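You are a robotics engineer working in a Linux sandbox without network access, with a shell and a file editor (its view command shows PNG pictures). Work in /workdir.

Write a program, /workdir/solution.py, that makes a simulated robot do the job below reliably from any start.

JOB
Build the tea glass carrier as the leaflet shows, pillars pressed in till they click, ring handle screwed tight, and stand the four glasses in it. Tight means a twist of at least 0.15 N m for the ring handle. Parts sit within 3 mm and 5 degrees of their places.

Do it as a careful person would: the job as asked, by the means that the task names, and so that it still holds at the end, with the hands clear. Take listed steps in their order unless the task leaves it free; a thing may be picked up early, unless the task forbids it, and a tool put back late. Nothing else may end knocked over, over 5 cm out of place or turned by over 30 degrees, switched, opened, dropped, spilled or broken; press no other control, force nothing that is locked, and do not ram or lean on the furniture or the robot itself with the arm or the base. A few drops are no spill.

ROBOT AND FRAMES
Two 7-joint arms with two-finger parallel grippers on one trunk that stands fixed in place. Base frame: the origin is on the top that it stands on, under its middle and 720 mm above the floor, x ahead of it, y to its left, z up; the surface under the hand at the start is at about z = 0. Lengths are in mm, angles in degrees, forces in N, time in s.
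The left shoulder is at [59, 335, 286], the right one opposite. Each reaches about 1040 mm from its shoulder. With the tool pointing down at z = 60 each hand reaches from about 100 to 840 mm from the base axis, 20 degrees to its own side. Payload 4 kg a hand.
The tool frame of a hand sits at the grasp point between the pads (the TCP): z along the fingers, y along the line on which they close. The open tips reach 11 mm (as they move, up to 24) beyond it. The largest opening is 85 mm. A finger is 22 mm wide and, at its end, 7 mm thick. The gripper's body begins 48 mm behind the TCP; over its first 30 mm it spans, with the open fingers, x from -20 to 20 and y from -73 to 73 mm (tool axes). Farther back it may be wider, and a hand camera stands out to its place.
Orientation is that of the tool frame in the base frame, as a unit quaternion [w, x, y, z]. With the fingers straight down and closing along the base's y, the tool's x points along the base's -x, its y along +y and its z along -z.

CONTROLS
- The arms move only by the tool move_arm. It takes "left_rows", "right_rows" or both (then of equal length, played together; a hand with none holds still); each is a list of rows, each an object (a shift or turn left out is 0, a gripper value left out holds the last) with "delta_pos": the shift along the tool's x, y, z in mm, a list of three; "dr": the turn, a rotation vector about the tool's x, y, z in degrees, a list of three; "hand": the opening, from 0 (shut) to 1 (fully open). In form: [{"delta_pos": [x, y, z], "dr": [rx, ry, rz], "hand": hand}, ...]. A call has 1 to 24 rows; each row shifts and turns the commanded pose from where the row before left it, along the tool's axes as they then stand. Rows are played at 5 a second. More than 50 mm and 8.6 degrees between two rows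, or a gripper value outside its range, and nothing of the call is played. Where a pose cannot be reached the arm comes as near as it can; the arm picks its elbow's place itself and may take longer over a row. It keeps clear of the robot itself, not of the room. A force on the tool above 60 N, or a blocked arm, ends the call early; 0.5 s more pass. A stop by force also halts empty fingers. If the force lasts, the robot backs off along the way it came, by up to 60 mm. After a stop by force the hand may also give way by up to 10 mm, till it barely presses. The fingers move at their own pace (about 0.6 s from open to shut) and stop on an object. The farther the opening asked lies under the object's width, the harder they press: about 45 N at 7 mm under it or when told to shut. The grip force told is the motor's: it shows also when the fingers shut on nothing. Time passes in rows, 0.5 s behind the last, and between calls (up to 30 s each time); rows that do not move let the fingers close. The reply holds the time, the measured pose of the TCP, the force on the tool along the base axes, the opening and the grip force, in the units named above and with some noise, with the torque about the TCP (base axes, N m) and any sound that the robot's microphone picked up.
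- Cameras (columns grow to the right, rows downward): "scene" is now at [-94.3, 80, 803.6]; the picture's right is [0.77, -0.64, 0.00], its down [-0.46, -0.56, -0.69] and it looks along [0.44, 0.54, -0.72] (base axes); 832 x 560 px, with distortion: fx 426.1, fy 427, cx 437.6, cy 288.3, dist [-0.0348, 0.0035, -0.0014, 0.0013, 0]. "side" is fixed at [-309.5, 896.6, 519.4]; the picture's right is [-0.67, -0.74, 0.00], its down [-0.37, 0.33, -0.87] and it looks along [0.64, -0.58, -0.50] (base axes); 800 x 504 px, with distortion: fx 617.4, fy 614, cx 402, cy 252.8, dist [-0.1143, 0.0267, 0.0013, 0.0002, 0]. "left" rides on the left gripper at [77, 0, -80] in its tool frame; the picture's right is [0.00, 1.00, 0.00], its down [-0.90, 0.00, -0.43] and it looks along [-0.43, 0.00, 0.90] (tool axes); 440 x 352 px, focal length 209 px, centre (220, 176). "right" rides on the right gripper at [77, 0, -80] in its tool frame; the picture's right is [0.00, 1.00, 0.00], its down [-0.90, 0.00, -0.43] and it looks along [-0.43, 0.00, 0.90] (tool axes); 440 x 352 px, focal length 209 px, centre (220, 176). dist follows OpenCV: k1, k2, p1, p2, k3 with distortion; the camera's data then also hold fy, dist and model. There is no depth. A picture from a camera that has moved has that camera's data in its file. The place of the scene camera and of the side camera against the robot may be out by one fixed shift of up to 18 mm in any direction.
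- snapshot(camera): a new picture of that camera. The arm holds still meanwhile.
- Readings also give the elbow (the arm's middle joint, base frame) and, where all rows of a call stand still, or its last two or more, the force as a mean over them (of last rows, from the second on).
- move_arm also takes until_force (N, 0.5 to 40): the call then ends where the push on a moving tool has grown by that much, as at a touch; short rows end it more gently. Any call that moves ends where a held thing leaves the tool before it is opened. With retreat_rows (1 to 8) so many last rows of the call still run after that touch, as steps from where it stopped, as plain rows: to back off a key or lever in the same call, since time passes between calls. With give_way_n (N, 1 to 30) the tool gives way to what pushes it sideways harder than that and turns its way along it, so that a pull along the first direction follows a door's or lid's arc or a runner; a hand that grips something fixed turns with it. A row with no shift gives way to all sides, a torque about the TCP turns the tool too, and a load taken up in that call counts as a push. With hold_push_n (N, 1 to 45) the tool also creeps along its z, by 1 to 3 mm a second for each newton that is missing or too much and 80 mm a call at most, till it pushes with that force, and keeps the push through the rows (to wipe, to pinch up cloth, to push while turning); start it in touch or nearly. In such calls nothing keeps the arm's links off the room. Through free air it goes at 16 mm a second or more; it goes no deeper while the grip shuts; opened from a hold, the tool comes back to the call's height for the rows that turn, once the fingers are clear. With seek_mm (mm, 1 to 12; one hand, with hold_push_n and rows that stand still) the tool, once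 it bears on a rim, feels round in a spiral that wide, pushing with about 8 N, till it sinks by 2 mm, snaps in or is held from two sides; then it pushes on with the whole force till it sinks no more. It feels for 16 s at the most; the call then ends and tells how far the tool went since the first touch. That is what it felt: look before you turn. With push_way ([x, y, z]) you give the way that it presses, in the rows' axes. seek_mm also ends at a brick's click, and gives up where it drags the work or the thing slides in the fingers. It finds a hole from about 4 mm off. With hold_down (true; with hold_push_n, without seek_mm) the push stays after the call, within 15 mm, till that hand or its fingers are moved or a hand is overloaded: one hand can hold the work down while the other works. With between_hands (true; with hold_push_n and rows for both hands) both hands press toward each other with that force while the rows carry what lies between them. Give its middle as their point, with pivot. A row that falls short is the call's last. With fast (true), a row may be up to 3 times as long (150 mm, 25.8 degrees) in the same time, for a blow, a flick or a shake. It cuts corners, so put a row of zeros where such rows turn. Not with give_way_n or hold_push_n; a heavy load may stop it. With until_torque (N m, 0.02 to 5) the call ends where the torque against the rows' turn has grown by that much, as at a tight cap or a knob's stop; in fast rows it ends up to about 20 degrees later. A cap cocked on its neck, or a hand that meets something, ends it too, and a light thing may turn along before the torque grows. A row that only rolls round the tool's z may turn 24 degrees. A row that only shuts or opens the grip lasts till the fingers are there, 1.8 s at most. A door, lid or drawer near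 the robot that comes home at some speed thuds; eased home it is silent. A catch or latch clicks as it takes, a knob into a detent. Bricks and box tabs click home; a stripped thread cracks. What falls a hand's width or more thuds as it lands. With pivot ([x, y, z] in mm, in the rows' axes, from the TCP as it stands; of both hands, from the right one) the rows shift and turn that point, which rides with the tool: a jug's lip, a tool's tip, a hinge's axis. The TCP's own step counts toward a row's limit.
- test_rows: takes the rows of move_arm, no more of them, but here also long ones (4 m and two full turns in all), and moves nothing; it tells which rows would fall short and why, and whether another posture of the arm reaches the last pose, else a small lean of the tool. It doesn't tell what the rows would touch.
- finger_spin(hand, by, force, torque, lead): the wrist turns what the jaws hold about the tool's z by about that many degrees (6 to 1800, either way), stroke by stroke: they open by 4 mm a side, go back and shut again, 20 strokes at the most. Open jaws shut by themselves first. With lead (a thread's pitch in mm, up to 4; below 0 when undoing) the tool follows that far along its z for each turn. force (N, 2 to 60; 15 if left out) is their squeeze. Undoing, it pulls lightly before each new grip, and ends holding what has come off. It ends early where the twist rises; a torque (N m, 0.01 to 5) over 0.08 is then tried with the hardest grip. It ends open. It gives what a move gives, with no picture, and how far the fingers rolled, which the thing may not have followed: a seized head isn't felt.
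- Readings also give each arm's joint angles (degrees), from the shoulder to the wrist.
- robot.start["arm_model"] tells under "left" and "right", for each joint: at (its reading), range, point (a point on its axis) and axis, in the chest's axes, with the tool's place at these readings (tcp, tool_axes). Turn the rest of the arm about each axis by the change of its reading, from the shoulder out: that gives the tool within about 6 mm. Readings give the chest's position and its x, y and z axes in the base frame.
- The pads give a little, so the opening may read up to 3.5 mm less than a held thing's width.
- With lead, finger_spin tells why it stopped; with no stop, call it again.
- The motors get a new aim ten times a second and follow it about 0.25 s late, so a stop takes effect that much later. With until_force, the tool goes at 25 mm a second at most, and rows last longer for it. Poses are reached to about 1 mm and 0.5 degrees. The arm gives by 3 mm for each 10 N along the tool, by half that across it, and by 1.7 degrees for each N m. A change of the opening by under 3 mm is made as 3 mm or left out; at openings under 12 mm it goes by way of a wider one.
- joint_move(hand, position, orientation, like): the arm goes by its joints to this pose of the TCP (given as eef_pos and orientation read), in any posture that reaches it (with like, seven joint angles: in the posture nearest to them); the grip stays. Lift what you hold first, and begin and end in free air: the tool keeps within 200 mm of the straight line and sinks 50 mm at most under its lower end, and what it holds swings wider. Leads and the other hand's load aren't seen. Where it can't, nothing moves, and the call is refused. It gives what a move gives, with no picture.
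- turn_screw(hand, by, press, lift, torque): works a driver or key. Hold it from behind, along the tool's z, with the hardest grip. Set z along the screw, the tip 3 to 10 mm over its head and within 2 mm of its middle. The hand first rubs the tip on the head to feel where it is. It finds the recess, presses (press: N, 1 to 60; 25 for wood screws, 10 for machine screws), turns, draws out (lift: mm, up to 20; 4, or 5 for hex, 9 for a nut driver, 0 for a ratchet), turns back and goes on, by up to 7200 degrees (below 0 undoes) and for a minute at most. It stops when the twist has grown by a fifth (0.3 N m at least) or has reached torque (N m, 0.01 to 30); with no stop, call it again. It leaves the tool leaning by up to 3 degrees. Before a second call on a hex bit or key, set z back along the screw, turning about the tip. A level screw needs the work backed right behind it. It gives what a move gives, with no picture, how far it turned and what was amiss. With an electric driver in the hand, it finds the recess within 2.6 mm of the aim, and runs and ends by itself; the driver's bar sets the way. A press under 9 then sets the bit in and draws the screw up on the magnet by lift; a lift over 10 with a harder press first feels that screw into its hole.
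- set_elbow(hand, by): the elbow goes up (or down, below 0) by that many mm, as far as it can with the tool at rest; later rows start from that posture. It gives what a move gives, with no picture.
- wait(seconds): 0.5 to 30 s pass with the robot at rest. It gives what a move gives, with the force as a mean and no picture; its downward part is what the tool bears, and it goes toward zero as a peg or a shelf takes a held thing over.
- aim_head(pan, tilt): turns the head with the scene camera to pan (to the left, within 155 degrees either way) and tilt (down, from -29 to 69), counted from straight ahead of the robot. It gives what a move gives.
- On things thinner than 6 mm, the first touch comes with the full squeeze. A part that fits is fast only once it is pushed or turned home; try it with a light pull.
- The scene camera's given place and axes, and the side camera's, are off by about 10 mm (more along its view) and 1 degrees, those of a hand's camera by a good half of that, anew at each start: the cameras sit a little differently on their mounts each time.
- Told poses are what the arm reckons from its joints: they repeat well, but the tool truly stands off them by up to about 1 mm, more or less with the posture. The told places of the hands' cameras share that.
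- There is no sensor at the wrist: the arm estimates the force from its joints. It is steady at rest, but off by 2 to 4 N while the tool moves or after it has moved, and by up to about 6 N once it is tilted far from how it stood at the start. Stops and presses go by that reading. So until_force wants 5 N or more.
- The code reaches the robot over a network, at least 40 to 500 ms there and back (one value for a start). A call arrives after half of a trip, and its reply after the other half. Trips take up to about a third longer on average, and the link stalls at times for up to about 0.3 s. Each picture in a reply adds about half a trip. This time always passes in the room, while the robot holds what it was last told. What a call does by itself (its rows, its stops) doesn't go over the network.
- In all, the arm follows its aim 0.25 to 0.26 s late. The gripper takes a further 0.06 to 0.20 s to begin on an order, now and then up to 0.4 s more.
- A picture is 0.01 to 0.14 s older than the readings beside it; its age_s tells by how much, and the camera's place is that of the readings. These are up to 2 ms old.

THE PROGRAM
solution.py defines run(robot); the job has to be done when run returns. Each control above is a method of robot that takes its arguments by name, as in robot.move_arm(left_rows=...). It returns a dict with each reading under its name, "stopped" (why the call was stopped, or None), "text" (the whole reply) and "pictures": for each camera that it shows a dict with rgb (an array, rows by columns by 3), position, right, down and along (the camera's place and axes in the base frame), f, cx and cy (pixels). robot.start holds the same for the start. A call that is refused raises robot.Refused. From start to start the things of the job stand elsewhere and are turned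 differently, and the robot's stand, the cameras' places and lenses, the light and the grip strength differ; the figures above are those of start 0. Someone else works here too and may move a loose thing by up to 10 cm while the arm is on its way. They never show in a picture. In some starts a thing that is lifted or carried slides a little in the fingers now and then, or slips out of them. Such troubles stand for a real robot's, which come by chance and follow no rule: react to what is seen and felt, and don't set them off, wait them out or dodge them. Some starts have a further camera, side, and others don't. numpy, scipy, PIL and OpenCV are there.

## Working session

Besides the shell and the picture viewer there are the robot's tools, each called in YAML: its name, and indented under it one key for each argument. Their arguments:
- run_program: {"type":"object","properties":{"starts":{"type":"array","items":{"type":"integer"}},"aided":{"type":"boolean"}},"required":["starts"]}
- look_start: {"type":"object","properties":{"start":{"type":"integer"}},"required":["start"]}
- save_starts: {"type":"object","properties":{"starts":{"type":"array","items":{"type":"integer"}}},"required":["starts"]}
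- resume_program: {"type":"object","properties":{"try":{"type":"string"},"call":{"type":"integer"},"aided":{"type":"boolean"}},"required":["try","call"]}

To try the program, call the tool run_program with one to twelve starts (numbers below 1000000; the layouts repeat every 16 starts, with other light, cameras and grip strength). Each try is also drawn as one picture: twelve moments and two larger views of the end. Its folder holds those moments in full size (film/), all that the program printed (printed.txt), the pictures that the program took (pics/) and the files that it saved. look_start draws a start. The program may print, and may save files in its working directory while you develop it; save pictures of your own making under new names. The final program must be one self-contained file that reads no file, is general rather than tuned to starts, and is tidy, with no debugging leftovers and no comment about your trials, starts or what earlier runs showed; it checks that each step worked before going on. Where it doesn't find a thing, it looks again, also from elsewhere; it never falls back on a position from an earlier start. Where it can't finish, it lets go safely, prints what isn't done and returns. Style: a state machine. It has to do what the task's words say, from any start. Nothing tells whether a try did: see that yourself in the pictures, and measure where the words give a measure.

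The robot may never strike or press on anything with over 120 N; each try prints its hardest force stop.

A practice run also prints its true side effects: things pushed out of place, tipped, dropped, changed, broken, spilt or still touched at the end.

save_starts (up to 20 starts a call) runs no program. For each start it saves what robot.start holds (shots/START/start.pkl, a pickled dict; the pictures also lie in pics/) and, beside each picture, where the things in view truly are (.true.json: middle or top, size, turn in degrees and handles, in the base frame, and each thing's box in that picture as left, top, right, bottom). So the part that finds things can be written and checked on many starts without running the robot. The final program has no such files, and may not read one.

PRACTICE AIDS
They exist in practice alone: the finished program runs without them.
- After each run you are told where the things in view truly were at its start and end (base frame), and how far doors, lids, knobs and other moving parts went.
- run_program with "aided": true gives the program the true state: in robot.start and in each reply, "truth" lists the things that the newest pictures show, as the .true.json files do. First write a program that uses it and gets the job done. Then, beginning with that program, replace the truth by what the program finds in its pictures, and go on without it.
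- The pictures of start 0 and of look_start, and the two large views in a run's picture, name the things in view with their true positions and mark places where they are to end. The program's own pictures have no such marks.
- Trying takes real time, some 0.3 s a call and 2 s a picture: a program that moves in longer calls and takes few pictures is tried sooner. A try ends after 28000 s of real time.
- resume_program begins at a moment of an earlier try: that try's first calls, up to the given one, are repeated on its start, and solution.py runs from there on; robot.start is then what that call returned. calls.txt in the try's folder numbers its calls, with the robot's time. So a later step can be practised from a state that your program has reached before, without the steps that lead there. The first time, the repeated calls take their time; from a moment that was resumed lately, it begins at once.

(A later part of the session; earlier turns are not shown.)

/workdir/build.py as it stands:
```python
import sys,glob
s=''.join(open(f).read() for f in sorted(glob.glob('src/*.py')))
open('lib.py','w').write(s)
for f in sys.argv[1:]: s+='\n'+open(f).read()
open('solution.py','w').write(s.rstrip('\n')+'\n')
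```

```bash
cd /workdir && cat src/50_plan.py src/60_hand.py
```

```text
# ---------------------------------------------------------------------------------------------
# Planning
# ---------------------------------------------------------------------------------------------

FINGERTIPS = slice(0, 4)            # rows of hand_boxes()
NO_WAY = 100.0
FIRST_ROLL = -120.0                 # of the wrist, as the ring handle is set on the rod


def box_gaps(boxes, points):
    """The distance of each box from the nearest of the points."""
    points = points[(points > boxes.min((0, 1)) - 25).all(1) & (points < boxes.max((0, 1)) + 25).all(1)]
    outside = np.maximum(np.maximum(boxes[:, :1] - points, points - boxes[:, 1:]), 0)
    return np.sqrt((outside ** 2).sum(2).min(1, initial=25.0 ** 2))


def cheapest(options, limit=16.0):
    """The cost and the result of the best of the options (least cost, function for the further cost, result)."""
    best = (NO_WAY, None)
    for least, further, result in sorted(options, key=lambda option: option[0]):
        if least >= limit - 0.2:
            break
        if (cost := least + further()) < limit:
            limit, best = cost, (cost, result)
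    return best


class Space:
    """Rates poses of the hand by how well the arm reaches them and how clear they are."""

    chance = np.random.default_rng(0)

    def __init__(self, arm, scene, variety, without=None):
        self.arm, self.scene = arm, scene
        self.variety = variety          # a random share of each rating, so that a retry goes another way
        self.points, self.tableware = scene.obstacles(without), scene.tableware()

    def room(self, tool, opening, held=None):
        """The hand's clearance, up to 25; what the fingertips have counts for more than the rest."""
        boxes = hand_boxes(opening)
        if held:
            boxes = np.vstack([boxes, [[held.points.min(0), held.points.max(0)]]])
        corners = tool(box_corners(boxes))
        gaps, height = box_gaps(boxes, tool.inverse()(self.points)), (corners[..., 2] - self.scene.floor(corners)).min(1)
        gaps[FINGERTIPS] *= 2.5
        height[FINGERTIPS] *= 20
        return min(gaps.min(), height.min())

    def crowding(self, tool, opening):
        """From 0 to 1: how much of the hand is where the tea things may stand."""
        nearness = np.clip(1 - box_gaps(hand_boxes(opening), tool.inverse()(self.tableware)) / 15, 0, 1)
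        return float(nearness.mean() + nearness.max()) / 2

    def cost(self, tool, opening):
        strain = self.arm.strain(tool)
        if strain > 1.2 or (room := self.room(tool, opening)) < 3:
            return NO_WAY
        return 1.5 * strain ** 2 + 3 * (max(0.0, 22 - room) / 18) ** 2 + 8 * self.crowding(tool, opening)

    def effort(self, tool):
        aim = self.arm.aim
        return (abs(self.arm.roll(tool) - self.arm.roll(aim)) / 400 + norm(tool.p - aim.p) / 1000 +
                self.variety * self.chance.random())

    def free_spots(self, radius, count=8):
        """Places on the bare board with this much room around them, well apart from each other."""
        spots = self.scene.board(rectangle_points(np.subtract(BOARD_HALF, radius), 12))
        gaps = cdist(spots[:, :2], self.points[self.points[:, 2] > BOARD_HEIGHT + 3, :2]).min(1)
        chosen = []
        for k in np.argsort(-gaps):
            if gaps[k] > radius + 8 and len(chosen) < count and all(norm(spots[k] - s) > 45 for s in chosen):
                chosen.append(spots[k])
        return chosen


class Grasp(namedtuple("Grasp", "station width depth yaw lean")):
    """Where a thing is gripped (a point in its frame), its width there, how far from the fingertips
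    that point lies on the pads, the hand's yaw against the thing, and its lean in the pads' plane."""

    @property
    def opening(self):
        return min(MAX_OPENING, self.width + 26)

    def tool(self, thing, scene):
        """The pose of the hand, raised as far as the fingertips need to stay off the ground."""
        R = thing.frame @ tool_orientation(self.yaw) @ rotation([0, self.lean, 0])
        tool = Pose(thing.pose(self.station) - (fingertip(self.width) - self.depth) * R[:, 2], R)
        tips = tool(np.vstack([box_corners(hand_boxes(w)[:2]) for w in (self.width, self.opening)]))
        ground = scene.floor(tips) if thing.shape is PLATE else scene.level(tips)
        rise = max(0.0, (ground + 1.2 - tips[..., 2]).max())
        level = unit(R[:, 0] * [1, 1, 0])
        shifts = sorted(np.linspace(-rise, rise, 11), key=abs)
        return max((tool.shifted(rise * UP + shift * level) for shift in shifts),
                   key=lambda pose: round(min(6.0, self.bite(thing, pose)), 1))

    def bite(self, thing, tool):
        """How far inside the pads' edges the station lies."""
        x, _, z = tool.inverse()(thing.pose(self.station))
        return min(11 - abs(x), fingertip(self.width) - z)


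def mounting_grasps(shape):
    """Grasps of an upright thing from which it can be put in its place."""
    if shape is PLATE:
        return [Grasp(SEAT_OFFSET * side - 3 * UP, 33.5, 7.0, heading(side) + flip, lean)
                for side in SIDES for flip in (0, 180) for lean in (0, -8, 8, -16, 16)]
    station, width, depth = {PILLAR: (12, 14, 10.5), SLEEVE: (13, 22, 12), HANDLE: (-22, 26, 5.5),
                             GLASS: (32, 54, 12)}[shape]
    yaws, leans = ((90, 270), (0,)) if shape is HANDLE else (range(0, 360, 15), (0, -10, 10, -20, 20, -30, 30))
    return [Grasp(station * UP, width, depth, yaw, lean) for yaw in yaws for lean in leans]


def righting_grasps(thing):
    """Grasps of a fallen thing that come from its top's side, so that it can be stood up."""
    station, width, depth = {PILLAR: (10, 14, 8), SLEEVE: (10, 22, 10), HANDLE: (Handle.RING_Z, 45, 8),
                             GLASS: (14, 50, 14)}[thing.shape]
    return [Grasp(station * UP, width, depth, yaw, sign * lean) for yaw, sign in ((0, 1), (180, -1))
            for lean in range(-10, 56, 5) if 20 <= thing.pose.tilt - lean <= 65]


def shifting_grasps(thing):
    """Grasps of a fallen thing by which it can be laid down somewhere better."""
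    station, width, depth = {PILLAR: (0, 14, 8), SLEEVE: (0, 22, 12), HANDLE: (-26, 26, 10), GLASS: (0, 48, 14)}[thing.shape]
    return [Grasp(station * UP, width, depth, yaw, lean) for yaw in (0, 180) for lean in range(-50, 51, 10)]


class Kind(Enum):
    MOUNT = "put it in its place"
    STAND = "stand it on its foot"
    LAY = "lay it down where it can be stood up from"


def pick_cost(space, thing, grasp):
    tool = grasp.tool(thing, space.scene)
    bite = grasp.bite(thing, tool)
    if bite < 2.5:
        return NO_WAY
    return space.cost(tool, grasp.opening) + (max(0.0, 6 - bite) / 2.5) ** 2


class Errand:
    """Rates the places to which a part of this shape can be taken."""

    def __init__(self, space, shape, kind):
        self.space, self.shape, self.kind = space, shape, kind
        if kind is Kind.MOUNT:
            self.goals = [space.scene.base * seat for seat in space.scene.seats(shape)]
        elif shape is PLATE:
            self.goals = []
        elif kind is Kind.STAND:
            self.goals = [shape.resting(0, yaw).shifted(spot) for spot in space.free_spots(shape.radius + 12)
                          for yaw in range(0, 360, 20)]
        else:
            self.goals = [shape.resting(shape.tilts[-1][0], yaw).shifted(spot)
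                          for spot in space.free_spots(shape.half + 8) for yaw in range(0, 360, 30)]
        self.next_pick = cache(self.next_pick)

    def next_pick(self, goal):
        """The cost of taking the part up again from this goal."""
        thing = Thing(self.shape, goal)
        if self.kind is Kind.MOUNT:
            return 0.0
        if self.kind is Kind.STAND:
            grasps = [g for g in mounting_grasps(self.shape) if g.lean == 0 and g.yaw % 90 == 0]
        else:
            grasps = [g for g in righting_grasps(thing) if g.lean in (-40, 45, 50)]
        return min(pick_cost(self.space, thing, grasp) for grasp in grasps)

    def reachable_goal(self, hold, opening):
        """The best goal that the arm can reach from where it is, or None."""
        arm = self.space.arm
        for _ in range(8):
            _, goal = self.best_goal(hold, opening)
            if not goal:
                break
            tool = goal * hold.inverse()
            if arm.flipped or arm.can_reach(*(pose.at_height(max(200, arm.aim.p[2])) for pose in (arm.aim, tool)), tool):
                return goal
            print('goal out of reach', goal.p)  # DEV
            self.goals.remove(goal)
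        return None

    def best_goal(self, hold, opening):
        """The cost and the pose of the best goal for a part that has the pose hold in the hand."""
        space, options = self.space, []

        def further(goal, tool):
            cost = space.cost(tool, opening)
            return cost if cost >= NO_WAY else cost + self.next_pick(goal)

        for goal in self.goals:
            tool = goal * hold.inverse()
            least = space.effort(tool) / 2 + min(NO_WAY, space.arm.strain(tool) ** 4)
            if self.shape is HANDLE and self.kind is Kind.MOUNT:
                least += abs(space.arm.roll(tool) - FIRST_ROLL) / 15
            options.append((least, partial(further, goal, tool), goal))
        return cheapest(options)


def plan(space, thing):
    """How to grip the thing and what to do with it: (grasp, kind), or None."""
    if thing.upright:
        kinds = [(Kind.MOUNT, mounting_grasps(thing.shape), 16)]
    else:
        righted = Kind.MOUNT if thing.shape is PILLAR else Kind.STAND
        kinds = [(righted, righting_grasps(thing), 7), (Kind.LAY, shifting_grasps(thing), 16),
                 (righted, righting_grasps(thing), 16)]
    for kind, grasps, limit in kinds:
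        errand, options = Errand(Space(space.arm, space.scene, space.variety, thing), thing.shape, kind), []
        for grasp in grasps:
            tool = grasp.tool(thing, space.scene)
            least = pick_cost(space, thing, grasp) + space.effort(tool)
            least += abs(grasp.lean) / 15 if thing.upright or kind is Kind.LAY else 0
            goal = partial(errand.best_goal, tool.inverse() * thing.pose, grasp.opening)
            options.append((least, lambda goal=goal: goal()[0], grasp))
        for _ in range(6):
            total, grasp = cheapest(options, limit)
            print(kind.name, 'cost', total)  # DEV
            if not grasp:
                break
            tool = grasp.tool(thing, space.scene)
            if space.arm.can_reach(tool.at_height(max(200, space.arm.aim.p[2])), tool):
                return grasp, kind
            options = [option for option in options if option[2] is not grasp]
    return None


# ---------------------------------------------------------------------------------------------
# Skills of the working hand
# ---------------------------------------------------------------------------------------------

# How far above its seat a part first meets the carrier, and how far above it may rest once it is in.
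ENTRY = {PILLAR: (PIN_LENGTH, 4.5), PLATE: (ROD_HEIGHT - PLATE_LEVEL + PLATE_THICKNESS, 2.5),
         SLEEVE: (ROD_HEIGHT - PLATE_LEVEL, 4.0), HANDLE: (ROD_HEIGHT - SLEEVE_LEVEL, 6.8), GLASS: (PLATE_LEVEL, 5.0)}
HOLD_DOWN = 22.0                    # the push, in N, that keeps the carrier from turning with the ring handle
TIGHT = 0.45                        # the twist, in N m, that has to be read; the reading may be 0.3 too high


class Hand:
    SIGHT = unit([-0.33, 0, 1])         # in the tool frame: toward the part of the picture above the fingers

    def __init__(self, arm, camera, scene):
        self.arm, self.camera, self.scene = arm, camera, scene
        self.held = None                # a thing with its pose in the tool frame
        self.grasp = None
        self.firm_hold = None           # that pose, as it was when the thing last moved in the fingers
        self.variety = 0.0

    def space(self):
        return Space(self.arm, self.scene, self.variety)

    def holds(self):
        return bool(self.held) and self.arm.read("grip_force") > 8 and self.arm.opening > self.grasp.width - 8

    def travel(self, goal, opening=None):
        """Goes up, over and down to the goal, as low as the things on the way allow."""
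        arm, space = self.arm, self.space()
        if arm.flipped:
            arm.unwind(self.scene.board([20, 0, 400]))
        here, width = arm.aim, max(opening or 0, arm.opening)
        lowest = max(here.p[2], goal.p[2])
        for height in np.arange(lowest, max(lowest + 1, 340), 15):
            way = [here.at_height(height), goal.at_height(height)]
            over = [p for p in arm.path(way, 25, 12) if p.p[2] > height - 0.1]
            if max(map(arm.strain, over)) > 1.2 > arm.strain(upright := Pose(
                    over[len(over) // 2].p, tool_orientation(tool_angles(over[len(over) // 2].R)[2]))):
                way.insert(1, upright)
                over = [p for p in arm.path(way, 25, 12) if p.p[2] > height - 0.1]
            if all(space.room(p, width, self.held) > 18 and space.crowding(p, width) == 0 for p in over):
                break
        if height > here.p[2] + 1:
            arm.move(way[0], step=30)
        arm.move(*way[1:], goal, step=30 if self.held else 45, opening=opening)
        arm.raise_elbow()

    def look(self):
        """A picture in which what the hand holds counts as hiding the scene."""
        view = self.camera.look()
        return view, view.past([view.tool(self.held.points)] if self.held else [])

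    def look_at(self, target, distance, count, taken=()):
        """Takes so many pictures of the target, each from a side that the others do not show."""
        views, space = [], self.space()
        for _ in range(count):
            options = []
            for yaw, side, lean in itertools.product(range(0, 360, 30), (-20, 0, 20), (-30, -15, 0, 15, 30, 45)):
                R = tool_orientation(yaw) @ rotation([side, lean, 0])
                sight = R @ self.SIGHT
                tool = Pose(target - distance * sight - R @ CAMERA_PLACE, R)
                novelty = min([angle_between(sight, target - v.pose.p) for v in [*taken, *views]] + [40])
                least = (40 - novelty) / 15 + max(0.0, angle_between(sight, -UP) - 22) / 10 + space.effort(tool)
                options.append((least, partial(space.cost, tool, MAX_OPENING), tool))
            for _ in range(4):
                _, tool = cheapest(options)
                if tool and self.arm.can_reach(tool):
                    self.travel(tool, MAX_OPENING)
                    views.append(self.camera.look())
                    break
                options = [option for option in options if option[2] is not tool]
        return views

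    def refit(self, thing, views):
        """Measures a loose thing again in these pictures; the newest of them has to show it."""
        shape = thing.shape
        if not views:
            raise Setback(f"the {shape.name} cannot be looked at")
        guesses = [thing.pose] + [thing.pose * Pose(R=FINGERS_DOWN)] * (shape is PILLAR and not thing.upright)
        sighting = max((fit_pose(views, shape, guess, LEVEL if guess.tilt < 1 else LOOSE, (7, 4, 3, 2, 2))
                        for guess in guesses), key=lambda s: s.support)
        score = agreement_at(views[-1:], shape, sighting.pose)
        print('refit', thing.shape.name, sighting.pose.p, 'd', sighting.pose.p - thing.pose.p, 'tilt %.1f sup %.2f n %d score %.2f' % (sighting.pose.tilt, sighting.support, sighting.seen, score))  # DEV
        if score < 0.7 * shape.least_score:
            raise Setback(f"the {shape.name} is not where it was")
        thing.pose = sighting.pose

    def pick(self, thing, grasp, views):
        """Takes a last look at the thing from above the grasp, grips it and lifts it."""
        arm = self.arm
        rise = thing.points[:, 2].max() + 45 - grasp.tool(thing, self.scene).p[2]
        self.travel(grasp.tool(thing, self.scene).raised(rise + 25), MAX_OPENING)
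        self.refit(thing, views + [self.camera.look()])
        tool, self.grasp = grasp.tool(thing, self.scene), grasp
        arm.move(tool.raised(rise), tool.raised(rise - 18), opening=grasp.opening, step=15)
        arm.settle(tool.raised(rise - 18))
        if arm.move(tool, step=5, until_force=9):
            raise Setback(f"the fingers met something on their way to the {thing.shape.name}")
        arm.settle(tool)
        width = arm.grip(grasp.width - (8 if thing.shape is GLASS else 12))
        print('gripped', width, arm.read('grip_force'), arm.read('wrist_force'), arm.pose.p - tool.p)  # DEV
        if not -4.5 < width - grasp.width < 3 or arm.read("grip_force") < 10:
            raise Setback(f"the fingers did not close on the {thing.shape.name}")
        self.scene.loose.remove(thing)
        hold = arm.pose.inverse() * thing.pose
        if thing.shape is not PLATE:
            hold = hold.nudged(np.r_[0, 0, 0, swing(hold.axis, hold.axis * [1, 0, 1])])
        self.held = Thing(thing.shape, hold.shifted([0, -hold(grasp.station)[1], 0]))
        self.firm_hold = self.held.pose
        arm.move(tool.raised(14), step=5)

    def refit_held(self, view):
        """Measures how the held thing sits in the fingers, and returns how far that is from what was thought."""
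        held, before = self.held, self.held.points

        def place(x, view):
            return view.tool * self.firm_hold.nudged(x)

        firm = fit_outlines([view], held.shape, place, (0.3, 0.2, 0.2, 0.2, 0.3, 0.2), (3, 2, 2))
        slid = fit_outlines([view], held.shape, place, (3, 0.3, 4, 0.3, 4, 0.3), (12, 8, 5, 3, 2, 2))
        print('held', held.shape.name, held.pose.p, firm[0], '%.2f' % firm[1], slid[0], '%.2f n %d' % slid[1:], self.arm.opening)  # DEV
        if slid[1] > firm[1] + 0.3:
            held.pose = self.firm_hold = self.firm_hold.nudged(slid[0])
        else:
            held.pose = self.firm_hold.nudged(firm[0])
        return np.linalg.norm(held.points - before, axis=1).max()

    def tool_for(self, pose):
        """The pose of the hand that puts the held thing at this pose."""
        return pose * self.held.pose.inverse()

    def let_go(self, opening=None):
        self.arm.release(opening or self.grasp.opening - 6)
        self.held = None

    def withdraw(self):
        """Lifts the open hand straight out from among the things."""
        self.arm.move(self.arm.aim.raised(20), step=10)
        self.arm.move(self.arm.aim.raised(55), step=20)

    def lower(self, tool, force=7):
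        """Goes down to this pose or to the first touch, and returns how far short of it the hand is."""
        self.arm.move(tool.raised(-2.5), step=4, until_force=force)
        print('lower', self.arm.pose.p - tool.p, self.arm.read('wrist_force'), self.arm.reply['stopped'], self.arm.reply['text'].split('heard')[1:])  # DEV
        return self.arm.pose.p[2] - tool.p[2]

    def set_down(self, pose):
        """Puts the held thing down at this pose, and returns it."""
        shape = self.held.shape
        self.travel(self.tool_for(pose).raised(22))
        for _ in range(3):
            moved = self.refit_held(self.camera.look())
            self.arm.move(self.tool_for(pose).raised(16))
            if moved < 2:
                break
        if self.lower(self.tool_for(pose).raised(-3)) > 12:
            raise Setback(f"the {shape.name} met something on its way down")
        self.let_go()
        self.withdraw()
        self.scene.loose.append(Thing(shape, pose))
        return self.scene.loose[-1]

    def insert(self, seat):
        """Lines the held part up over its seat, by sight, and lowers it in."""
        shape, arm, scene = self.held.shape, self.arm, self.scene
        entry, slack = ENTRY[shape]

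        def tool(height):
            return self.tool_for(scene.base * seat).raised(height)

        self.travel(tool(entry + (20 if shape is GLASS else 45)))
        views = []
        while len(views) < 2 or (moved > 1.2 and len(views) < 5):
            view, beyond = self.look()
            views.append(beyond)
            moved = self.refit_held(view)
            if not scene.refit_base(views):
                raise Setback("the carrier is not where it was")
            if self.space().room(tool(0), self.grasp.opening - 6) < 1:
                raise Setback(f"the {shape.name} has slid too far in the fingers")
            arm.move(tool(entry + 8), step=12)
        for aside in np.outer((0, 2.5, -2.5), unit(tool(0).R[:, 0] * [1, 1, 0])):
            arm.settle(tool(entry + 4).shifted(aside), 0.3)
            goal = tool(0).shifted(aside)
            if (short := self.lower(goal)) > slack:
                arm.push(11, [{}] * 4)
                print('eased', arm.pose.p - goal.p)  # DEV
                short, before = arm.pose.p[2] - goal.p[2], short
                if slack < short < before - 2:
                    short = self.lower(goal)
            if short < slack:
                return
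            arm.move(arm.aim.at_height(max(arm.aim.p[2], tool(entry + 4).p[2]) + 6), step=6)
        raise Setback(f"the {shape.name} does not go in")

    def press(self, depths, since):
        """Pushes down in stages until there has been a click since the given count; returns whether so."""
        arm = self.arm
        for depth in depths:
            if arm.clicks == since:
                arm.move(arm.aim.raised(-depth), step=1.5, until_force=32)
                print('press', arm.pose.p, arm.read('wrist_force'), arm.reply['stopped'], arm.reply['text'].split('heard')[1:])  # DEV
        return arm.clicks > since

    def twist(self, angle, push):
        """Turns what the fingers hold to the right while pushing down; returns whether it has come tight."""
        arm, count = self.arm, int(np.ceil(angle / 10))
        reply = arm.push(push, [{}] * 3 + [{"dr": [0, 0, angle / count]}] * count, until_torque=TIGHT)
        print('twist', arm.pose.p, arm.read('wrist_force'), arm.read('moment'), arm.opening, round(arm.roll(arm.pose)), (reply['stopped'] or '')[:50])  # DEV
        if not reply["stopped"] and arm.read("moment")[2] < 0.7 * TIGHT:
            return False
        arm.push(push, [{}, {}, {"dr": [0, 0, 7]}, {}, {}])
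        print('proof', arm.pose.p, arm.read('wrist_force'), arm.read('moment'), arm.opening, round(arm.roll(arm.pose)))  # DEV
        return arm.read("moment")[2] > TIGHT
```

```bash
cd /workdir && cat src/70_job.py
```

```text
# ---------------------------------------------------------------------------------------------
# The job, as a state machine: each state is a method that returns the next one
# ---------------------------------------------------------------------------------------------

LOOKOUTS = [(420, 290, 400), (420, 140, 400), (380, 450, 400), (330, 250, 440)]
SURVEY = [(110, -130), (-90, -130), (-150, 150), (-20, 150), (130, 150)]        # in the board's frame
WIDER_SURVEY = [(150, 0), (20, -190), (-200, -100), (-220, 60), (-220, 220), (-60, 240), (120, 230), (0, 0)]
SETBACKS_PER_STEP, SETBACKS_IN_ALL = 9, 30


class Job:
    def __init__(self, robot):
        self.robot = robot
        self.arm = Arm(robot, "left")
        self.camera = Camera(self.arm)
        self.scene = self.hand = None
        self.views = []                 # pictures that still show the scene as it is
        self.target = None              # the thing being worked on
        self.kind = None
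        self.setbacks = self.all_setbacks = self.strokes = 0

    def run(self, state=None):
        state = state or self.make_room
        while state:
            print('==', state.__name__, self.arm.reply['t'])  # DEV
            try:
                state = state()
            except (Setback, self.robot.Refused) as trouble:
                print(f"Setback: {trouble}.")
                self.setbacks += 1
                self.all_setbacks += 1
                spent = self.setbacks > SETBACKS_PER_STEP or self.all_setbacks > SETBACKS_IN_ALL
                state = None if state == self.finish else self.finish if spent else self.recover
        self.report()

    def steps_left(self):
        left = list(STEPS)
        for thing in self.scene.mounted if self.scene else ():
            left.remove(thing.shape)
        return left

    def report(self):
        left = [shape.name for shape in self.steps_left()]
        if left:
            print("Not done: " + ", ".join(f"{left.count(name)} x {name}" for name in dict.fromkeys(left)) + ".")
        else:
            print("The carrier is built and the four glasses stand in it.")

    # ----- finding things

    def make_room(self):
        other = Arm(self.robot, "right")
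        other.move(other.pose.at_height(max(330, other.pose.p[2])), Pose([330, -330, 360], tool_orientation(-60)))
        return self.find_board

    def overview(self):
        arm = self.arm
        place = self.scene.board([80, 30, 390]) if self.scene else np.array(LOOKOUTS[self.setbacks % len(LOOKOUTS)])
        if arm.flipped:
            arm.unwind(place)
        arm.move(arm.aim.at_height(max(300, arm.aim.p[2])))
        arm.move(Pose(place, tool_orientation(180)), opening=MAX_OPENING)
        arm.raise_elbow()
        return self.camera.look()

    def find_board(self):
        """Finds the base, sets the camera up on it, and then finds the board and the leaflet."""
        arm, camera = self.arm, Camera(self.arm)
        self.camera = camera
        view = self.overview()
        score, base = spot(view, BASE, BOARD_HEIGHT + BASE_HEIGHT)
        if score < 0.4:
            raise Setback("the base is not in sight")
        self.views = [view]
        bearing = heading(base.p - arm.shoulder)
        for roll, lean in ((-120, 0), (-40, 0), (0, 20), (0, -20), (40, 0), (120, 0)):
            R = tool_orientation(bearing - 180 - roll, spin(bearing)[:2, :2] @ [0, -lean])
            arm.move(Pose(base.p - 175 * R[:, 2], R))
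            self.views.append(camera.look())
        base = calibrate(camera, self.views, base)
        print('calibrated', score, base.pose.p, base.support, camera.correction.p)  # DEV
        if base.support < 0.5:
            raise Setback("the pictures of the base do not agree")
        camera.slack = 3
        camera.balance(self.views, base.pose)
        board = fit_pose([view], BOARD, spot(view, BOARD, BOARD_HEIGHT)[1], LEVEL, (8, 5, 3, 2))
        print('board', board.pose.p, board.pose.yaw, board.support, leaflet_foot(view, board.pose))  # DEV
        if board.support < 0.3 or not within(board.pose.inverse()(base.pose.p), BOARD_HALF):
            raise Setback("the board is not in sight")
        self.scene = Scene(board.pose, leaflet_foot(view, board.pose), base.pose)
        self.hand = Hand(arm, camera, self.scene)
        return self.survey

    def look_at_carrier(self):
        """Finds the carrier again, looks at it from all round, and strikes off what is not in it."""
        scene = self.scene
        self.views = [self.overview()]
        board = fit_pose(self.views, BOARD, spot(self.views[0], BOARD, BOARD_HEIGHT)[1], LEVEL, (8, 5, 3, 2))
        print('board', board.pose.p, board.pose.yaw, board.support)  # DEV
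        if board.support > 0.4:
            scene.board = board.pose
        scene.locate_base(self.views[0])
        close = self.hand.look_at(scene.base.p + 50 * UP, 260, 4)
        if not scene.refit_base(close) and not any(scene.locate_base(view) for view in close):
            raise Setback("the carrier is not in sight")
        self.views += close
        scene.review(close)

    def survey(self):
        """Looks over the whole board and finds all the loose parts anew."""
        scene, hand = self.scene, self.hand
        if not self.views:
            self.look_at_carrier()
        if self.steps_left() and (part := self.part_in_seat()):
            self.target = part
            return {PILLAR: self.press, HANDLE: self.tighten}.get(part.shape, self.check)
        for corner in SURVEY:
            self.views += hand.look_at(scene.board([*corner, 25]), 310, 2)
        scene.loose = []
        scene.search(self.views)
        if any(scene.missing(shape) for shape in STEPS):
            for corner in WIDER_SURVEY:
                self.views += hand.look_at(scene.board([*corner, 25]), 240 + 10 * self.setbacks, 2, self.views)
            scene.search(self.views)
        for t in scene.loose: print('  ', t.shape.name, t.pose.p, round(t.pose.tilt), round(t.score, 2))  # DEV
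        return self.choose

    def part_in_seat(self):
        """The part that is next, if it already sits in one of its seats."""
        shape = self.steps_left()[0]
        seats = self.scene.seats(shape, 15 if shape is HANDLE else 360)
        for group in [seats] if shape is HANDLE else ([seat] for seat in seats):
            if part := self.scene.seated(self.views, shape, group, 7.0 if shape is HANDLE else 3.0):
                return part
        return None

    # ----- moving parts

    def choose(self):
        self.views = []
        if not self.steps_left():
            return self.inspect
        shape = self.steps_left()[0]
        things = sorted((t for t in self.scene.loose if t.shape is shape), key=lambda t: (not t.upright, -t.score))
        if not things:
            raise Setback(f"no {shape.name} is in sight")
        self.target = things[self.setbacks // 2 % len(things)]
        return self.fetch

    def fetch(self):
        hand, thing = self.hand, self.target
        views = hand.look_at(thing.pose.p, 200, 1 if thing.pose.tilt < 1 else 3)
        hand.refit(thing, views)
        found = plan(hand.space(), thing)
        if not found:
            raise Setback(f"the hand finds no way to the {thing.shape.name}")
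        grasp, self.kind = found
        print('plan', self.kind.name, grasp)  # DEV
        hand.pick(thing, grasp, views)
        return self.mount if self.kind is Kind.MOUNT else self.put_down

    def goal(self):
        hand = self.hand
        goal = Errand(hand.space(), hand.held.shape, self.kind).reachable_goal(hand.held.pose, hand.grasp.opening)
        print('goal', goal and (goal.p, round(goal.yaw)))  # DEV
        return goal

    def put_down(self):
        """Puts the held part down on a free spot, or else back where it was."""
        self.target = self.hand.set_down(self.goal() or self.target.pose)
        return self.fetch

    def mount(self):
        hand, shape, clicks = self.hand, self.hand.held.shape, self.arm.clicks
        if not (goal := self.goal()):
            raise Setback(f"the hand finds no way to put the {shape.name} in")
        seat = self.scene.base.inverse() * goal
        hand.insert(seat)
        self.target = Thing(shape, seat)
        if shape is HANDLE:
            return self.start_thread
        clicked = shape is not PILLAR or hand.press((8, 6), clicks)
        hand.let_go()
        hand.withdraw()
        return self.check if clicked else self.press

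    def press(self):
        """Presses a pillar home by its shoulder, with the fingers shut round its upper pin."""
        hand, arm, scene = self.hand, self.arm, self.scene
        space = hand.space()
        tools = [Pose(scene.base(self.target.pose([0, 0, 22 + fingertip(6)])), tool_orientation(yaw))
                 for yaw in range(0, 360, 15)]
        tool = min(tools, key=lambda tool: space.cost(tool, 20) + space.effort(tool))
        hand.travel(tool.raised(50), 20)
        arm.move(tool.raised(12))
        arm.settle(tool.raised(12))
        arm.move(tool.raised(3), step=3, until_force=7)
        width = arm.grip(5)
        hand.press((10, 6, 4), arm.clicks)
        high = arm.pose.p[2] - tool.p[2]
        print('pressed', width, high)  # DEV
        arm.release(24)
        hand.withdraw()
        if high > 1.5:
            raise Setback("the pillar does not go home")
        return self.check

    def start_thread(self):
        """Gives the ring handle, still held by its hub, its first turn on the rod."""
        hand, arm = self.hand, self.arm
        hand.twist(np.clip(90 - arm.roll(arm.pose), 90, 210), 6)
        self.target.pose.R = spin((arm.pose * hand.held.pose).yaw - self.scene.base.yaw)
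        self.strokes = 0
        hand.let_go(64)
        return self.tighten

    def tighten(self):
        """Gives the ring handle up to half a turn, holding the ring by its flat sides."""
        hand, arm, scene, ring = self.hand, self.arm, self.scene, self.target

        def tool():
            middle = scene.base * ring.pose.raised(max(0.0, 4 - 0.6 * self.strokes))
            poses = [Pose(middle([0, 0, 13]), tool_orientation(middle.yaw + turn)) for turn in (90, 270)]
            return min(poses, key=lambda pose: abs(arm.roll(pose) + 45))

        if norm((arm.aim.p - tool().p)[:2]) > 6 or arm.flipped:
            hand.travel(tool().raised(60), 64)
        else:
            arm.move(arm.aim.at_height(tool().p[2]), step=10)
        arm.move(tool(), step=12, turn=22, opening=64)
        arm.raise_elbow()
        if not scene.refit_base([self.camera.look().past([scene.base(ring.points)])]):
            raise Setback("the carrier is not where it was")
        arm.settle(tool())
        if not 3 < arm.grip(0) < 11 or self.strokes > 20:
            arm.release(64)
            raise Setback("the ring handle does not sit on its thread")
        before = arm.pose
        tight = hand.twist(90 - arm.roll(before), HOLD_DOWN)
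        ring.pose.R = spin(ring.pose.yaw + arm.pose.yaw - before.yaw)
        self.strokes += 1
        arm.release(64)
        if not tight:
            return self.tighten
        hand.withdraw()
        return self.check

    # ----- checking

    def check(self):
        """Makes sure by sight that the part just put in sits in its place."""
        scene, part = self.scene, self.target
        middle = scene.base(part.pose.p)
        views = self.hand.look_at(middle + 10 * UP, 200, 1)
        scene.mounted.append(part)
        if not scene.refit_base(views) or not scene.seated(views, part.shape, [part.pose]):
            raise Setback(f"the {part.shape.name} does not show in its place")
        self.setbacks = self.hand.variety = 0
        return self.survey if self.views else self.choose

    def inspect(self):
        self.look_at_carrier()
        if self.steps_left():
            raise Setback(f"the {self.steps_left()[0].name} is not in its place")
        return self.finish

    def recover(self):
        """Tries again with what the hand still holds; else frees the hand and looks at everything anew."""
        hand, arm = self.hand, self.arm
        self.views = []
        arm.play([{}] * 4)
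        arm.aim = arm.pose
        if not hand:
            return self.find_board
        hand.variety = min(4.0, 0.8 * (self.setbacks - 1))
        if not hand.holds():
            hand.let_go(max(arm.opening, hand.grasp.opening if hand.grasp else 0))
            hand.withdraw()
            return self.survey
        arm.move(arm.aim.raised(40), step=10)
        view, beyond = hand.look()
        hand.refit_held(view)
        if self.kind is Kind.MOUNT and self.scene.locate_base(beyond) and self.setbacks % 3 and self.goal():
            return self.mount
        self.kind = Kind.LAY if hand.held.shape is PILLAR or self.kind is Kind.LAY else Kind.STAND
        return self.put_down

    def finish(self):
        """Sets down what the hand may still hold, and takes the hand clear."""
        hand, arm = self.hand, self.arm
        arm.aim = arm.pose
        if hand and hand.holds():
            self.kind = Kind.LAY if hand.held.shape is PILLAR else Kind.STAND
            try:
                self.put_down()
            except (Setback, self.robot.Refused):
                arm.move(arm.aim.at_height(0), step=5, until_force=7)
        arm.release(max(arm.opening, hand.grasp.opening if hand and hand.grasp else 0))
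        arm.move(arm.aim.at_height(max(320, arm.aim.p[2])))
        return None


def run(robot):
    Job(robot).run()
```

```bash
cd /workdir && python3 build.py devlib.py && cat lg.sh && ls runs
```

```text
#!/bin/sh
d=${1:-$(ls -d runs/* | tail -1)}
sed 's/stopped in row \([0-9]*\) (left hand): the force on the tool changed by as much as was asked[^[]*/TOUCH\1 /; s/Grasp(station=array//; s/stopped in row \([0-9]*\) (left hand): the torque grew.*/TORQUE\1/' $d/log.txt | grep -v '^== choose' | cut -c1-160
002_start12
004_start12
005_start12
006_start12
007_start12
008_start16
008_start26
009_start14
009_start17
009_start19
009_start20
009_start25
009_start27
009_start31
009_start7
010_start20
011_start20
012_start20
013_start20
014_start20
015_start32
015_start35
015_start42
015_start47
016_start42
```

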